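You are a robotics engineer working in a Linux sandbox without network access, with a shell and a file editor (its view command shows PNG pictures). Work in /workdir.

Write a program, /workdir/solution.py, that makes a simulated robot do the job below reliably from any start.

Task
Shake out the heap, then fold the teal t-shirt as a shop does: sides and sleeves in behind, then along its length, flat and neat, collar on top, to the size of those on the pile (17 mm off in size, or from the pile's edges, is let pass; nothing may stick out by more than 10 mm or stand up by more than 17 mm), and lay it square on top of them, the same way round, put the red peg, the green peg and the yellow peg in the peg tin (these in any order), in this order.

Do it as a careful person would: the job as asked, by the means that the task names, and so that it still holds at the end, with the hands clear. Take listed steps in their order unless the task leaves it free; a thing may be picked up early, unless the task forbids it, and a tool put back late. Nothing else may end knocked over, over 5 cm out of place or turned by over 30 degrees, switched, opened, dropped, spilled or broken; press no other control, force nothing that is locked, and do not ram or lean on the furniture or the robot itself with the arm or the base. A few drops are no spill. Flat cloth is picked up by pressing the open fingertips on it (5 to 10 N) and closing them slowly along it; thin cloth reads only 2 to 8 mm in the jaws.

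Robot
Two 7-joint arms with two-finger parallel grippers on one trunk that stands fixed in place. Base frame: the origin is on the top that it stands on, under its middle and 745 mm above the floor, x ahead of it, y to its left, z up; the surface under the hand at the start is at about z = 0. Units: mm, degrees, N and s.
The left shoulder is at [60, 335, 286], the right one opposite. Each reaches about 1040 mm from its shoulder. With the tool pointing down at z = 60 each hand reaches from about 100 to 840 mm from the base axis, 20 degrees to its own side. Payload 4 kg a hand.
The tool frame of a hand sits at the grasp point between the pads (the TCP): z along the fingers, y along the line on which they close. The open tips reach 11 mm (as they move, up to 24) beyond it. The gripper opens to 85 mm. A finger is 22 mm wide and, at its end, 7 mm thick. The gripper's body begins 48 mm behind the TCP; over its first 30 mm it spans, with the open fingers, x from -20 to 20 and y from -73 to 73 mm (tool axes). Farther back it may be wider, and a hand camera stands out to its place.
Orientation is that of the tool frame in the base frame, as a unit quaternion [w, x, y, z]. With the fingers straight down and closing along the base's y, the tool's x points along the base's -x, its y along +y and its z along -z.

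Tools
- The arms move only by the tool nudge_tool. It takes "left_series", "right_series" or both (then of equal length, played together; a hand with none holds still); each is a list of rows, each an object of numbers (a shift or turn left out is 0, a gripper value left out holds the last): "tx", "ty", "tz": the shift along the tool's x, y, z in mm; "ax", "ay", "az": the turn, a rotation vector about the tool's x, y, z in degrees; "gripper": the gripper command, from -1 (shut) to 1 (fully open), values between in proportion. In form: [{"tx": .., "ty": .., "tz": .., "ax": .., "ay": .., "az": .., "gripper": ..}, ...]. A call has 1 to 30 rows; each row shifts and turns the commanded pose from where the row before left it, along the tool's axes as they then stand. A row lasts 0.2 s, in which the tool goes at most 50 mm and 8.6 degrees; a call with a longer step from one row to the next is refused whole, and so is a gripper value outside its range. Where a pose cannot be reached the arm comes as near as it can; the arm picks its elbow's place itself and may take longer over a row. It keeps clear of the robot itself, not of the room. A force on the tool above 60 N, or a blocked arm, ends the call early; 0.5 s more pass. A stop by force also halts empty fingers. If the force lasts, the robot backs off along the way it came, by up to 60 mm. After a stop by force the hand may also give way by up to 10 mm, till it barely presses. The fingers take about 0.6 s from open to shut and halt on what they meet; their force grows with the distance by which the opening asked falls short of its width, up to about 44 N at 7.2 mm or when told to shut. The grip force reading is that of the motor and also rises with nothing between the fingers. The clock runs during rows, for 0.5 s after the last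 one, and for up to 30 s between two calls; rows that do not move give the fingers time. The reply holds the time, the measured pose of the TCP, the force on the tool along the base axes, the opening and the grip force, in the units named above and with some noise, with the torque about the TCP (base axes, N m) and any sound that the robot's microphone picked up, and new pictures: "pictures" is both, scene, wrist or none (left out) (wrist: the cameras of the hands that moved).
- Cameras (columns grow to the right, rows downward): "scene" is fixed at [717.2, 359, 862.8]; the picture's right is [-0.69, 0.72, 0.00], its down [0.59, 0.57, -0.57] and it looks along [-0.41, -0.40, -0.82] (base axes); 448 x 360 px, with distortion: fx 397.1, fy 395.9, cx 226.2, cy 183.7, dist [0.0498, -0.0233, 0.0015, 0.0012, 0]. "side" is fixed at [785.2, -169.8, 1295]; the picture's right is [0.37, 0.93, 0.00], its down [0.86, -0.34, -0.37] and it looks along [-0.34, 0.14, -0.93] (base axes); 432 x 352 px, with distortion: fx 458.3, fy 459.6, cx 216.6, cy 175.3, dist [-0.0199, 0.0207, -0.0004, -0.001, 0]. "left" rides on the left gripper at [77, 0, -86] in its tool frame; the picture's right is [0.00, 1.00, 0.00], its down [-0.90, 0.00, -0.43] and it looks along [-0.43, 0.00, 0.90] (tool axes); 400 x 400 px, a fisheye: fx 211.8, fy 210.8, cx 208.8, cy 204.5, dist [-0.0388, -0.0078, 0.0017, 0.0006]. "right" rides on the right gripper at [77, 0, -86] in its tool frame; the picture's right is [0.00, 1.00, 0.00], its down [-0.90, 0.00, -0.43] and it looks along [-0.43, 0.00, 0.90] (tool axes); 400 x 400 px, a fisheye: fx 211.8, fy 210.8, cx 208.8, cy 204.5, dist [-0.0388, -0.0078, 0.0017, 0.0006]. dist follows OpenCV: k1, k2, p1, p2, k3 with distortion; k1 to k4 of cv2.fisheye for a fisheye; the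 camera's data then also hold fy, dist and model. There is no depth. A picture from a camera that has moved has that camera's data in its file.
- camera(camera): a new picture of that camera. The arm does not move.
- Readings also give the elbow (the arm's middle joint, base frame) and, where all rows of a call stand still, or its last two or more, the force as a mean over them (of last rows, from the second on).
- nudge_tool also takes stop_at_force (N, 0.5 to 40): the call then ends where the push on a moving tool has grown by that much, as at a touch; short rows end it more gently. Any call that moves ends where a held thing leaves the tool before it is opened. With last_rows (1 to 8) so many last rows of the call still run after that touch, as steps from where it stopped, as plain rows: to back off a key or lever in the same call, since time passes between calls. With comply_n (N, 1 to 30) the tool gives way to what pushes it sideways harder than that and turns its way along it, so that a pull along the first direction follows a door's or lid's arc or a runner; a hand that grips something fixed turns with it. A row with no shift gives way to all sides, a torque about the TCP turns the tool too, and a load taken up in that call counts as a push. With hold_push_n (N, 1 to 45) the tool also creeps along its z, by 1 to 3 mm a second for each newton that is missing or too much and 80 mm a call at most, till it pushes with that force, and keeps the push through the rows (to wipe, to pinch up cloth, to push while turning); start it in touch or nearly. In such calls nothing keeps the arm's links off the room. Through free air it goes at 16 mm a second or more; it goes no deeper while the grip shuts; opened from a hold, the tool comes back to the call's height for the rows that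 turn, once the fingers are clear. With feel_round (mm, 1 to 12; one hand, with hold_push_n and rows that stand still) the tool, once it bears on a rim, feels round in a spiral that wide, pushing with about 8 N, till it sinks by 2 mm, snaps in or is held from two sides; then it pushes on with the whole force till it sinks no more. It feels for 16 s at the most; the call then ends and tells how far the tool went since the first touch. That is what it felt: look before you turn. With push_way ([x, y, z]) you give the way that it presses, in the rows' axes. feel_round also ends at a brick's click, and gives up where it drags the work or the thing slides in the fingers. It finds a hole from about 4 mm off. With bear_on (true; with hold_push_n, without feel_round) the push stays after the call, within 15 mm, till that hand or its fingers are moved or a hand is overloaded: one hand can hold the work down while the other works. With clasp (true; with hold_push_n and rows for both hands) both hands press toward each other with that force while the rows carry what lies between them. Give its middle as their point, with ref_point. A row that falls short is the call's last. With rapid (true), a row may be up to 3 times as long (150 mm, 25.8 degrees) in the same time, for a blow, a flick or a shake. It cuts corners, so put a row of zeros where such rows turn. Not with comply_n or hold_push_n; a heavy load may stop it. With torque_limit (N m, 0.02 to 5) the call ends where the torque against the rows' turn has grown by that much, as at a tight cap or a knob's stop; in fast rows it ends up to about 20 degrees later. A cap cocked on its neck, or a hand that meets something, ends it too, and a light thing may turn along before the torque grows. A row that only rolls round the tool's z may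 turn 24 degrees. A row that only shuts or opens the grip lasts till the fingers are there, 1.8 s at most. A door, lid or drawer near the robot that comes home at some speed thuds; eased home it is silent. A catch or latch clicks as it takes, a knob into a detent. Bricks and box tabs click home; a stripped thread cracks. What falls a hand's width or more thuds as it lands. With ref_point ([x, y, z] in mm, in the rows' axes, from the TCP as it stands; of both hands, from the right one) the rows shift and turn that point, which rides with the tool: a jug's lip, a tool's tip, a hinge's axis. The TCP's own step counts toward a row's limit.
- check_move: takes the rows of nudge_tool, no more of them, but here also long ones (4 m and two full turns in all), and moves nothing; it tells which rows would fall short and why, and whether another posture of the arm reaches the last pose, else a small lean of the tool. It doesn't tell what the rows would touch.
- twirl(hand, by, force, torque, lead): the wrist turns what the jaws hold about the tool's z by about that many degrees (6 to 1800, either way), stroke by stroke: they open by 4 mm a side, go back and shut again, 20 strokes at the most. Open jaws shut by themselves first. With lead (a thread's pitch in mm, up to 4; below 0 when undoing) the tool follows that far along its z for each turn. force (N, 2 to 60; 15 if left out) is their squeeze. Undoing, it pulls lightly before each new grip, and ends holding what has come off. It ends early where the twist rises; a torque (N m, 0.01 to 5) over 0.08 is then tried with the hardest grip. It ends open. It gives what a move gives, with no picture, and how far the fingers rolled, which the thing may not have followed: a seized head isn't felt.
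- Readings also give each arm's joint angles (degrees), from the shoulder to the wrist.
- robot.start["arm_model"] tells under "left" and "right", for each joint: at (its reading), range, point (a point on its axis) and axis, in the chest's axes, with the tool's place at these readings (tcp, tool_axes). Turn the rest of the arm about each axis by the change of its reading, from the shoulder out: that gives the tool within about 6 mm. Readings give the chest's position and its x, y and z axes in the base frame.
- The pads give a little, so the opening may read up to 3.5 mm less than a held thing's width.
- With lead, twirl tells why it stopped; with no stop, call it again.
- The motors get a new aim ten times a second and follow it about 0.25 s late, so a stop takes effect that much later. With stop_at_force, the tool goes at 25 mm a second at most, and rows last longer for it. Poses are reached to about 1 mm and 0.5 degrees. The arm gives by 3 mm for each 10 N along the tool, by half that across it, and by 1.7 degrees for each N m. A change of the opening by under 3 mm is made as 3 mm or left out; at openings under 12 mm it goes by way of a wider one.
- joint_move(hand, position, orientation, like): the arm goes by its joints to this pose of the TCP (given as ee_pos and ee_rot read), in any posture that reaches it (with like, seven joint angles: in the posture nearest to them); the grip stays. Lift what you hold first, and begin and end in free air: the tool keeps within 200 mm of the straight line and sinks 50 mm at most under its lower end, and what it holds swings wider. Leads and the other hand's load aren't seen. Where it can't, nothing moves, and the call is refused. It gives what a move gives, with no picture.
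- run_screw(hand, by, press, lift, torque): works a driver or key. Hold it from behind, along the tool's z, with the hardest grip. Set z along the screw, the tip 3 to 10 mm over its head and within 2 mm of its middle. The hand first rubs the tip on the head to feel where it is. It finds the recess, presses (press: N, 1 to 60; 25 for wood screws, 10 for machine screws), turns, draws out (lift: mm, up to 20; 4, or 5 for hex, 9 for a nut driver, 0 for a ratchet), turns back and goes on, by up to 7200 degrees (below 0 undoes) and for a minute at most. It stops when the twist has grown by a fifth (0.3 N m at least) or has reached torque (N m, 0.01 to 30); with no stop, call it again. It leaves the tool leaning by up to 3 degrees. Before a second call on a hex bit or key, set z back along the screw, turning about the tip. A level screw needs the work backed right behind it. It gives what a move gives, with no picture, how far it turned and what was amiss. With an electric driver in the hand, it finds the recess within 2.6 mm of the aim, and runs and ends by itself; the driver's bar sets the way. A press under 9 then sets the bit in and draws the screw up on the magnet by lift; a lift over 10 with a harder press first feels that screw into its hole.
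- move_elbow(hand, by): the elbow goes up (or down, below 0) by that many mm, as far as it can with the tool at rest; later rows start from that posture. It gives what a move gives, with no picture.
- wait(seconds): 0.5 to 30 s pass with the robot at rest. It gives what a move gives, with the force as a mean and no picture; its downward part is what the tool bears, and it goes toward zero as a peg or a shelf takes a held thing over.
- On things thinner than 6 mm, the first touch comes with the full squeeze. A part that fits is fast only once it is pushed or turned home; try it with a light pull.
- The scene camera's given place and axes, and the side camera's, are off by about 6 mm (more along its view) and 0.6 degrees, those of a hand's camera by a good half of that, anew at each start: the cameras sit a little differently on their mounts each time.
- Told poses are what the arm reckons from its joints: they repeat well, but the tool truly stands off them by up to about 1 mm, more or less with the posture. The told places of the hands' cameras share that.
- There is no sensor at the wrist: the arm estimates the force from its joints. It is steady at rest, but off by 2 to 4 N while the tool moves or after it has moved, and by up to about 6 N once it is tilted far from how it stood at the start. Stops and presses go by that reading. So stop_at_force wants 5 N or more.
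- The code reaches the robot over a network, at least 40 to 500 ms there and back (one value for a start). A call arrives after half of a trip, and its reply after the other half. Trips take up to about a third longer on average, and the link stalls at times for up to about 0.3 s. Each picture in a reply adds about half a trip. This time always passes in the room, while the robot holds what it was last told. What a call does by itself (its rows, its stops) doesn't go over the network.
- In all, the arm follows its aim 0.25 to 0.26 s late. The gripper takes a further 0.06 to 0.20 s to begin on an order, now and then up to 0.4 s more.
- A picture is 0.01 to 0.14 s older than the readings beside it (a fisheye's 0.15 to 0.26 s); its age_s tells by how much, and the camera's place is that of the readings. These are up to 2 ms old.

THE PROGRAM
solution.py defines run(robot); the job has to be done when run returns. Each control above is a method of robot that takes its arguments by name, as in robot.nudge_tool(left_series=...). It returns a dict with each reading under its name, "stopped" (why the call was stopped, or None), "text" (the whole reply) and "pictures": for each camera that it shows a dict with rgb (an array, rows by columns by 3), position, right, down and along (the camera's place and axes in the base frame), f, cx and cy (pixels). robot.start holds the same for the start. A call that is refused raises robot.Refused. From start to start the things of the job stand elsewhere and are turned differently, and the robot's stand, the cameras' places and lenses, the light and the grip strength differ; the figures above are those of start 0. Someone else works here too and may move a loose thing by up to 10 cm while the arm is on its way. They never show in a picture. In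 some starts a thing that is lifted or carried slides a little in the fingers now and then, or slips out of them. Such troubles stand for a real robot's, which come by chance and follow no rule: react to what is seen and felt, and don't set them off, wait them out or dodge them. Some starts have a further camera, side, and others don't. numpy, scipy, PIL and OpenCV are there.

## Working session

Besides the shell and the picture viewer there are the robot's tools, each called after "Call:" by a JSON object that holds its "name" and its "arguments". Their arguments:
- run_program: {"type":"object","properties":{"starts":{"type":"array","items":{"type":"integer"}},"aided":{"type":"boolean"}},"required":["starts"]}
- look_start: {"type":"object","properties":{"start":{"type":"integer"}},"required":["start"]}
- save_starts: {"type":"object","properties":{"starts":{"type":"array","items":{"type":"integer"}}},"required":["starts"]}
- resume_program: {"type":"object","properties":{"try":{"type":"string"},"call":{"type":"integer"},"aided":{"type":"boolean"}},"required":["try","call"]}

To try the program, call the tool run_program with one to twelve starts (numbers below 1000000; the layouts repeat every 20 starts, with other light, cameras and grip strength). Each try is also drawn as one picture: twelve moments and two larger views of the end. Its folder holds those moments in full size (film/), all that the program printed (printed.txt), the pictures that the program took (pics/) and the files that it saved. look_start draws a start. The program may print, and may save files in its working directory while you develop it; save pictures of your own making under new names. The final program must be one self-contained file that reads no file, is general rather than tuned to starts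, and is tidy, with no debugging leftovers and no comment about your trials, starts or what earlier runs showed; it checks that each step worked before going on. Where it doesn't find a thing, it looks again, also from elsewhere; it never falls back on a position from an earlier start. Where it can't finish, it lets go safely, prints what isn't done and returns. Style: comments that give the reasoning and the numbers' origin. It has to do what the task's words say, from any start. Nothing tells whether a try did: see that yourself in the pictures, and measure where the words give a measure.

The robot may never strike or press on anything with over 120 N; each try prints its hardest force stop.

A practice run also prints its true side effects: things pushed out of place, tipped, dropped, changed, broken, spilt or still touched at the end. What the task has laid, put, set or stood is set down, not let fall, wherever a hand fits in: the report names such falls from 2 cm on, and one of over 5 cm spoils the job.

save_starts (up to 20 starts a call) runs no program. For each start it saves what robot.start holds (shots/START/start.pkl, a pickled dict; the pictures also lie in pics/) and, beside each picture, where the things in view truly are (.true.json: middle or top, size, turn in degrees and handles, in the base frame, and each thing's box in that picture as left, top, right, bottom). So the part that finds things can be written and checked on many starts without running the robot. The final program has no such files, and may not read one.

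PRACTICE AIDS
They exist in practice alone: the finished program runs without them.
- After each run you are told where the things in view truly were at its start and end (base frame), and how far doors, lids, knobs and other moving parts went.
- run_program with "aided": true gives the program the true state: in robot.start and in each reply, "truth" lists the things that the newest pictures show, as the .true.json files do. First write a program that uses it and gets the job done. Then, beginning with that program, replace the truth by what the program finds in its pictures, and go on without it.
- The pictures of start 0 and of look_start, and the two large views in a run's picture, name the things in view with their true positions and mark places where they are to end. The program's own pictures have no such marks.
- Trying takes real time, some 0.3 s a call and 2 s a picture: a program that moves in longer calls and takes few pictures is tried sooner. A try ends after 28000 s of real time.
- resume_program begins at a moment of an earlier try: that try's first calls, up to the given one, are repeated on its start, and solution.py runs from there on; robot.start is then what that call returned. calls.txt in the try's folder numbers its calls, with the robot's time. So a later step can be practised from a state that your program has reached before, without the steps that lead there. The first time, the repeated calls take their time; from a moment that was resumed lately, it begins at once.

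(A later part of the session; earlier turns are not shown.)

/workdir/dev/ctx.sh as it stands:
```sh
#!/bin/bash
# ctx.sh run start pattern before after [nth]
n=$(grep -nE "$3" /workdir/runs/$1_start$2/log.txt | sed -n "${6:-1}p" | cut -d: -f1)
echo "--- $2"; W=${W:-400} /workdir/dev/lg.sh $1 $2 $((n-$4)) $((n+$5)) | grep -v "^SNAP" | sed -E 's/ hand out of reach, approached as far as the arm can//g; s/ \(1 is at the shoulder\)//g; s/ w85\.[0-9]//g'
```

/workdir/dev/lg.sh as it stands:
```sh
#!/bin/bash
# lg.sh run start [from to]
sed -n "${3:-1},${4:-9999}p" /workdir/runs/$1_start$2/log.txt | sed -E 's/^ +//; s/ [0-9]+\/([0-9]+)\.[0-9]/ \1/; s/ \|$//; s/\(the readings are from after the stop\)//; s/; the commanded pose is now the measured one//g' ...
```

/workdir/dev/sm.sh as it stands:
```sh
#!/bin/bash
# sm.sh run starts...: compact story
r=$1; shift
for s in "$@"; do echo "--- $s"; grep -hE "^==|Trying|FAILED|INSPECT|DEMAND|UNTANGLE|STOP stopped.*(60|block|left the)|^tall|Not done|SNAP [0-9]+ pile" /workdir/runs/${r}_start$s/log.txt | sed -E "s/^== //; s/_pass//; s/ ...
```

View /workdir/view/a.png

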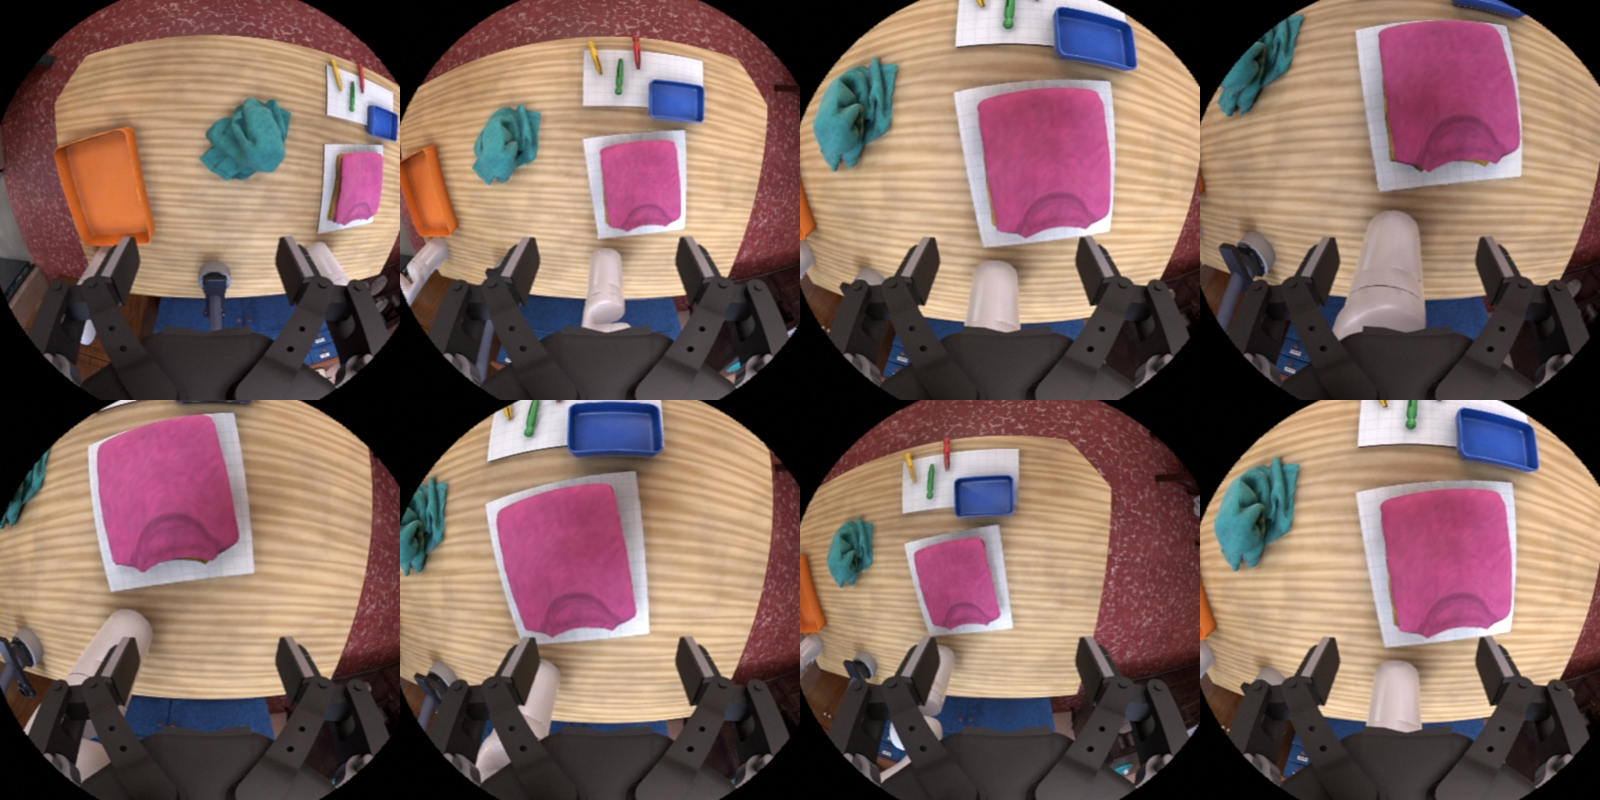

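```bash
cd /workdir; mkdir -p old/src_run012; cp src/*.py old/src_run012/; for s in 62 77; do dev/ctx.sh 012 $s UNTANGLE 5 8; done
```

```text
--- 62
#42 117 pinch n2 L[314,-118,25] w40.5 f[2,-1,4] j[1,41,-59] e572 R[610,-205,26] w40.8 f[-2,1,7] j[10,48,-5] e545
#43 119 pinch n8 L[314,-102,26] w3.3 f[-2,-2,2] j[1,39,-58] e579 R[611,-187,28] w2.7 f[0,-2,4] j[10,49,-7] e543
#44 123 fold_side n14 L[315,-11,36] w3.3 f[0,0,1] j[-8,19,-43] e623 R[613,65,36] w2.4 f[1,-1,2] j[17,79,-37] e422
#45 126 release n9 L[316,30,107] w30.0 f[-1,1,-2] j[-27,29,-55] e660 R[612,105,107] w29.7 f[-2,0,0] j[18,79,-40] e460
#46 128 look n12 L[316,30,109] w30.0 f[-1,1,-1] j[-27,29,-55] e661 R[611,104,148] w29.7 f[-1,0,0] j[20,78,-40] e487 |left: row 1 (row 1: the arm would meet the other arm; short by 41.0 mm and 0.0 degrees)
UNTANGLE
#47 129 untangle n2 L[315,30,121] w30.0 f[0,2,-2] j[-28,31,-54] e666 R[611,104,148] w29.7 f[-1,0,0] j[20,78,-40] e487 |left: row 1 (row 1: the arm would meet the other arm; short by 34.0 mm and 0.0 degrees)
#48 130 untangle n2 L[315,30,120] w30.0 f[0,2,-2] j[-28,31,-54] e665 R[612,104,238] w29.7 f[-1,1,-2] j[19,83,-39] e527
#49 135 repose n0 L[315,30,121] w30.0 f[0,2,-2] j[-28,31,-54] e665 R[400,-440,320] w29.7 f[2,1,0] j[24,76,21] e703
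#50 136 untangle n3 L[315,149,160] w30.0 f[0,1,1] j[-36,37,-28] e695 R[400,-440,320] w29.7 f[1,2,0] j[24,76,21] e703
#51 137 untangle n3 L[406,149,201] w30.0 f[0,0,-2] j[-35,51,-26] e683 R[400,-440,320] w29.7 f[1,1,0] j[24,76,21] e703
#52 141 repose n0 L[400,440,320] w30.0 f[0,1,-1] j[22,76,21] e703 R[400,-440,320] w29.7 f[1,1,0] j[24,76,21] e703
#53 144 look n11 L[391,168,400] f[0,0,0] j[1,91,-26] e703 R[388,-102,400] w84.9 f[-1,1,-1] j[0,92,-34] e698
--- 77
#130 323 pinch n2 L[333,-86,25] w40.0 f[-1,0,4] j[-5,39,-66] e578 R[636,-142,25] w40.0 f[-2,0,3] j[13,55,-5] e517
#131 325 pinch n8 L[332,-70,26] w2.3 f[0,-1,5] j[-5,37,-65] e586 R[636,-124,27] w4.4 f[-2,-1,4] j[13,56,-7] e514
#132 329 fold_side n14 L[327,13,38] w2.3 f[-2,-1,1] j[-13,17,-52] e625 R[616,108,38] w3.1 f[0,1,-1] j[19,75,-35] e417
#133 333 release n9 L[323,52,109] w30.4 f[-2,0,0] j[4,29,-28] e673 R[612,146,107] w30.4 f[-3,1,0] j[9,74,-42] e459
#134 335 look n12 L[324,53,145] w30.4 f[-1,0,0] j[-14,35,-43] e683 R[612,146,149] w29.9 f[-2,1,0] j[10,75,-42] e483 |left: row 1 (row 1: the arm would meet the other arm; short by 5.0 mm and 0.0 degrees)
UNTANGLE
#135 336 untangle n2 L[324,52,150] w30.4 f[-1,0,1] j[-14,36,-43] e684 R[612,146,149] w29.9 f[-2,1,0] j[10,75,-42] e483 |left: row 1 (row 1: the arm would meet the other arm; short by 39.0 mm and 0.0 degrees)
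#136 338 untangle n2 L[324,52,150] w30.4 f[-1,0,1] j[-14,36,-43] e684 R[612,147,240] w29.9 f[-3,0,-1] j[10,79,-41] e525
#137 342 repose n0 L[324,52,150] w30.4 f[-1,0,1] j[-14,36,-43] e684 R[400,-440,320] w29.9 f[0,0,0] j[22,76,21] e703
#138 343 untangle n3 L[324,172,190] w30.4 f[-1,0,2] j[-12,44,-19] e704 R[400,-440,320] w29.9 f[0,0,0] j[22,76,21] e703
#139 346 repose n0 L[400,440,320] w30.4 f[-1,0,1] j[20,77,21] e703 R[400,-440,320] w29.9 f[0,0,0] j[22,76,21] e703
#140 349 look n12 L[390,208,399] w84.8 f[0,0,1] j[2,90,-20] e705 R[390,-61,402] f[-2,0,0] j[-3,93,-40] e692
edges -1 [93. 92. 87. 85. 85. 85. 86.]
```

```bash
cd /workdir; dev/sm.sh 012 60 67 69 70 72 76 77 62 63 64 66; cat /tmp/fk2.py; cat dev/e9.py
```

```text
--- 60
tip;#19 hoist stopped in row 4 (left hand): the held thing left the tool; ;! a move stopped in row 4 (left hand): the held thing left the tool; the commanded pose is now the measured one;abandon;tip;hem;lay_across;hem;shoulder;hem;shoulder;fold_side;fold_side;DEMAND {size: 13.1};fold_length;DEMAND {size: 5.9};transfer;INSPECT {size: 19.2, edges: 21.4, sticks out: 3.8, stands up: 20.0};top88;
--- 67
tip;! the left hand got too little cloth;abandon;tip;hem;lay_across;hem;shoulder;hem;fold_side;fold_side;DEMAND {size: 0.1};fold_length;DEMAND {size: 11.2};transfer;INSPECT {size: 7.0, edges: 10.0, sticks out: 3.5, stands up: 15.0};top87;
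--- 69
tip;#22 tip stopped in row 1 (right hand): the held thing left the tool;;! a move stopped in row 1 (right hand): the held thing left the tool; the commanded pose is now the measured one;abandon;tip;hem;fold_side;fold_side;DEMAND {size: 3.7};fold_length;DEMAND {size: 6.1};transfer;INSPECT {size: 18.0, edges: 26.2, sticks out: 3.9, stands up: 17.0};top87;
--- 70
tip;hem;lay_across;hem;! the right hand got too little cloth;abandon;hem;shoulder;fold_side;fold_side;DEMAND {size: 0.9};fold_length;DEMAND {size: 5.9};transfer;INSPECT {size: 20.3, edges: 18.0, sticks out: 7.9, stands up: 15.0};top85;
--- 72
tip;#18 pinch stopped in row 8 (left hand): the held thing left the tool; ;! the left hand got too little cloth;abandon;tip;hem;lay_across;hem;shoulder;fold_side;fold_side;DEMAND {size: 0.7};fold_length;DEMAND {size: 6.1};transfer;INSPECT {size: 15.8, edges: 14.6, sticks out: 3.3, stands up: 18.0};top90;
--- 76
tip;hem;shoulder;hem;shoulder;fold_side;fold_side;DEMAND {size: -2.6};fold_length;DEMAND {size: 5.8};transfer;INSPECT {size: 15.0, edges: 22.0, sticks out: 2.6, stands up: 14.0};top85;
--- 77
tip;#25 tip stopped in row 1 (left hand): the held thing left the tool; ;! a move stopped in row 1 (left hand): the held thing left the tool; the commanded pose is now the measured one;abandon;tip;tip;tip;tip;tip;tip;tip;hem;lay_across;hem;fold_side;UNTANGLE;fold_side;DEMAND {size: 0.4};fold_length;DEMAND {size: 5.3};transfer;FAILED a move fell short;abandon;! a move fell short;tip;#172 hoist stopped in row 4 (right hand): the held thing left the tool;;! a move stopped in row 4 (right hand): the held thing left the tool; the commanded pose is now the measured one;abandon;tip;hem;tip;
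--- 62
tip;hem;fold_side;UNTANGLE;fold_side;DEMAND {size: 1.8};fold_length;DEMAND {size: 9.7};transfer;INSPECT {size: 8.8, edges: 12.6, sticks out: 4.7, stands up: 14.0};top85;
--- 63
tip;hem;lay_across;hem;shoulder;fold_side;fold_side;DEMAND {size: 1.5};fold_length;DEMAND {size: 8.3};transfer;INSPECT {size: 18.7, edges: 25.8, sticks out: 6.5, stands up: 16.0};top87;
--- 64
tip;hem;shoulder;shoulder;fold_side;fold_side;DEMAND {size: -0.9};fold_length;DEMAND {size: 10.2};transfer;INSPECT {size: 19.9, edges: 26.9, sticks out: 3.9, stands up: 14.0};top85;
--- 66
tip;! the left hand got too little cloth;abandon;tip;hem;lay_across;hem;shoulder;hem;shoulder;fold_side;fold_side;DEMAND {size: 0.8};fold_length;DEMAND {size: 6.7};transfer;FAILED a move fell short;abandon;! a move fell short;tip;tip;! the right hand got too little cloth;abandon;tip;tip;tip;tip;tip;tip;tip;
# crash check of the folding steps on replayed pictures
import sys,os,pickle,glob
sys.path[:0]=['/workdir','/workdir/dev']
from fake import Fake
import solution as S, numpy as np
os.makedirs('/tmp/fk/x_start7',exist_ok=True); os.chdir('/tmp/fk/x_start7')
L=lambda f: pickle.load(open(sorted(glob.glob('/workdir/runs/'+f))[-1],'rb'))['pictures']
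def main(robot):
    J=S.Job(robot); cur=[L('009_start7/snap_001*')]
    def look(y=None,z=4.0):
        J.pictures=[S.balanced(p) for p in cur[0]]; J.shirt=S.Shirt(J.pictures,z); J.table.update(J.pictures,J.shirt)
    J.look=look; J.calibrate=lambda:None; J.survey()
    J.views_round=lambda xy:L('009_start7/snap*pink.pkl'); J.round=[]; J.find_pile()
    cur[0]=L('008_start7/snap*hempass.pkl'); J.strictness=9; J.lane.heading=12; fr=J.open_shirt(); cur[0]=L("008_start7/snap_005*"); J.look(); J.tip_pass(J.tip_spots(None,[])); cur[0]=L("008_start7/snap*hempass.pkl"); J.look()
    J.fold_side(fr,-1,lambda u:85); cur[0]=L('008_start7/snap*foldside.pkl'); J.fold_sides(fr); J.fold_length(fr.heading)
    cur[0]=L('008_start7/snap*foldlength.pkl'); J.look(z=15); J.transfer(fr.heading,-1,0)
    J.views_round=lambda xy:[S.balanced(p) for p in L('008_start7/snap*pile.pkl')]; J.inspect(); J.transfer(J.pile.heading,1,51); J.inspect(); J.fetch()
S.harness(main)(Fake(7))

def main(robot):
    J = Job(robot); J.survey(); J.find_pile(); J.look()
    A = J.arms; L = J.lane
    def chk(name, legs):
        r = SPY.r.check_move(**A.series(A.plan(legs, 400, 60))); print('DRY', name, r['text'][:250].replace('\n', ' | ') if 'short by' in r['text'] else 'ok')
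    for u in (-40, -10, 20):
        out = way(L.heading)
        spots = {h: Spot(L.at(u + 9, SIDE[h] * 71), L.heading + 180) for h in HANDS}
        c, g = pinch_poses(spots)
        legs = together([{h: shifted(q, dz=130) for h, q in g.items()}, g] + J.turn_over(g, out, dict.fromkeys(HANDS, 150), dict.fromkeys(HANDS, 300)))
        chk(f'hem{u} x{L.at(u,0)[0]:.0f} cost{c:.0f} heads {[round(q[3]) for q in g.values()]}', {h: l + list(wiped(h, l[-1], 45 * out)) for h, l in legs.items()})
    # the transfer in the air
    class Fake: pass
    for end, F, floor in ((-1, Frame(L.at(320, 0), L.heading), 110), (1, J.pile, PILE_TOP + 30)):
        J.shirt = Fake(); loc = F.local(MAP); J.shirt.mask = (abs(loc) < [115, 92]).all(-1); J.shirt.edge = lambda s, o: 115.0
        def pinch(spots, then=0.0):
            poses = pinch_poses(spots, then)[1]; print('heads', [p[3:].round() for p in poses.values()])
            A.move({h: [(shifted(p, dz=130), 40), shifted(p, *(-end * 26 * way(F.heading)))] for h, p in poses.items()})
            return dict(A.goal)
        J.pinch = pinch; J.check_grip = lambda: None
        carry = J.carry
        J.carry = lambda path, **k: Job.carry(J, [{h: shifted(p, dz=max(0, 85 - tip_of(p)[2])) for h, p in q.items()} for q in path], **k)
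        try: J.transfer(F.heading, end, floor); print('DRY transfer', end, 'ok')
        except Trouble as t: print('DRY transfer', end, t); A.untangle()
        J.views_round(J.pile.origin)
run = harness(main)
```

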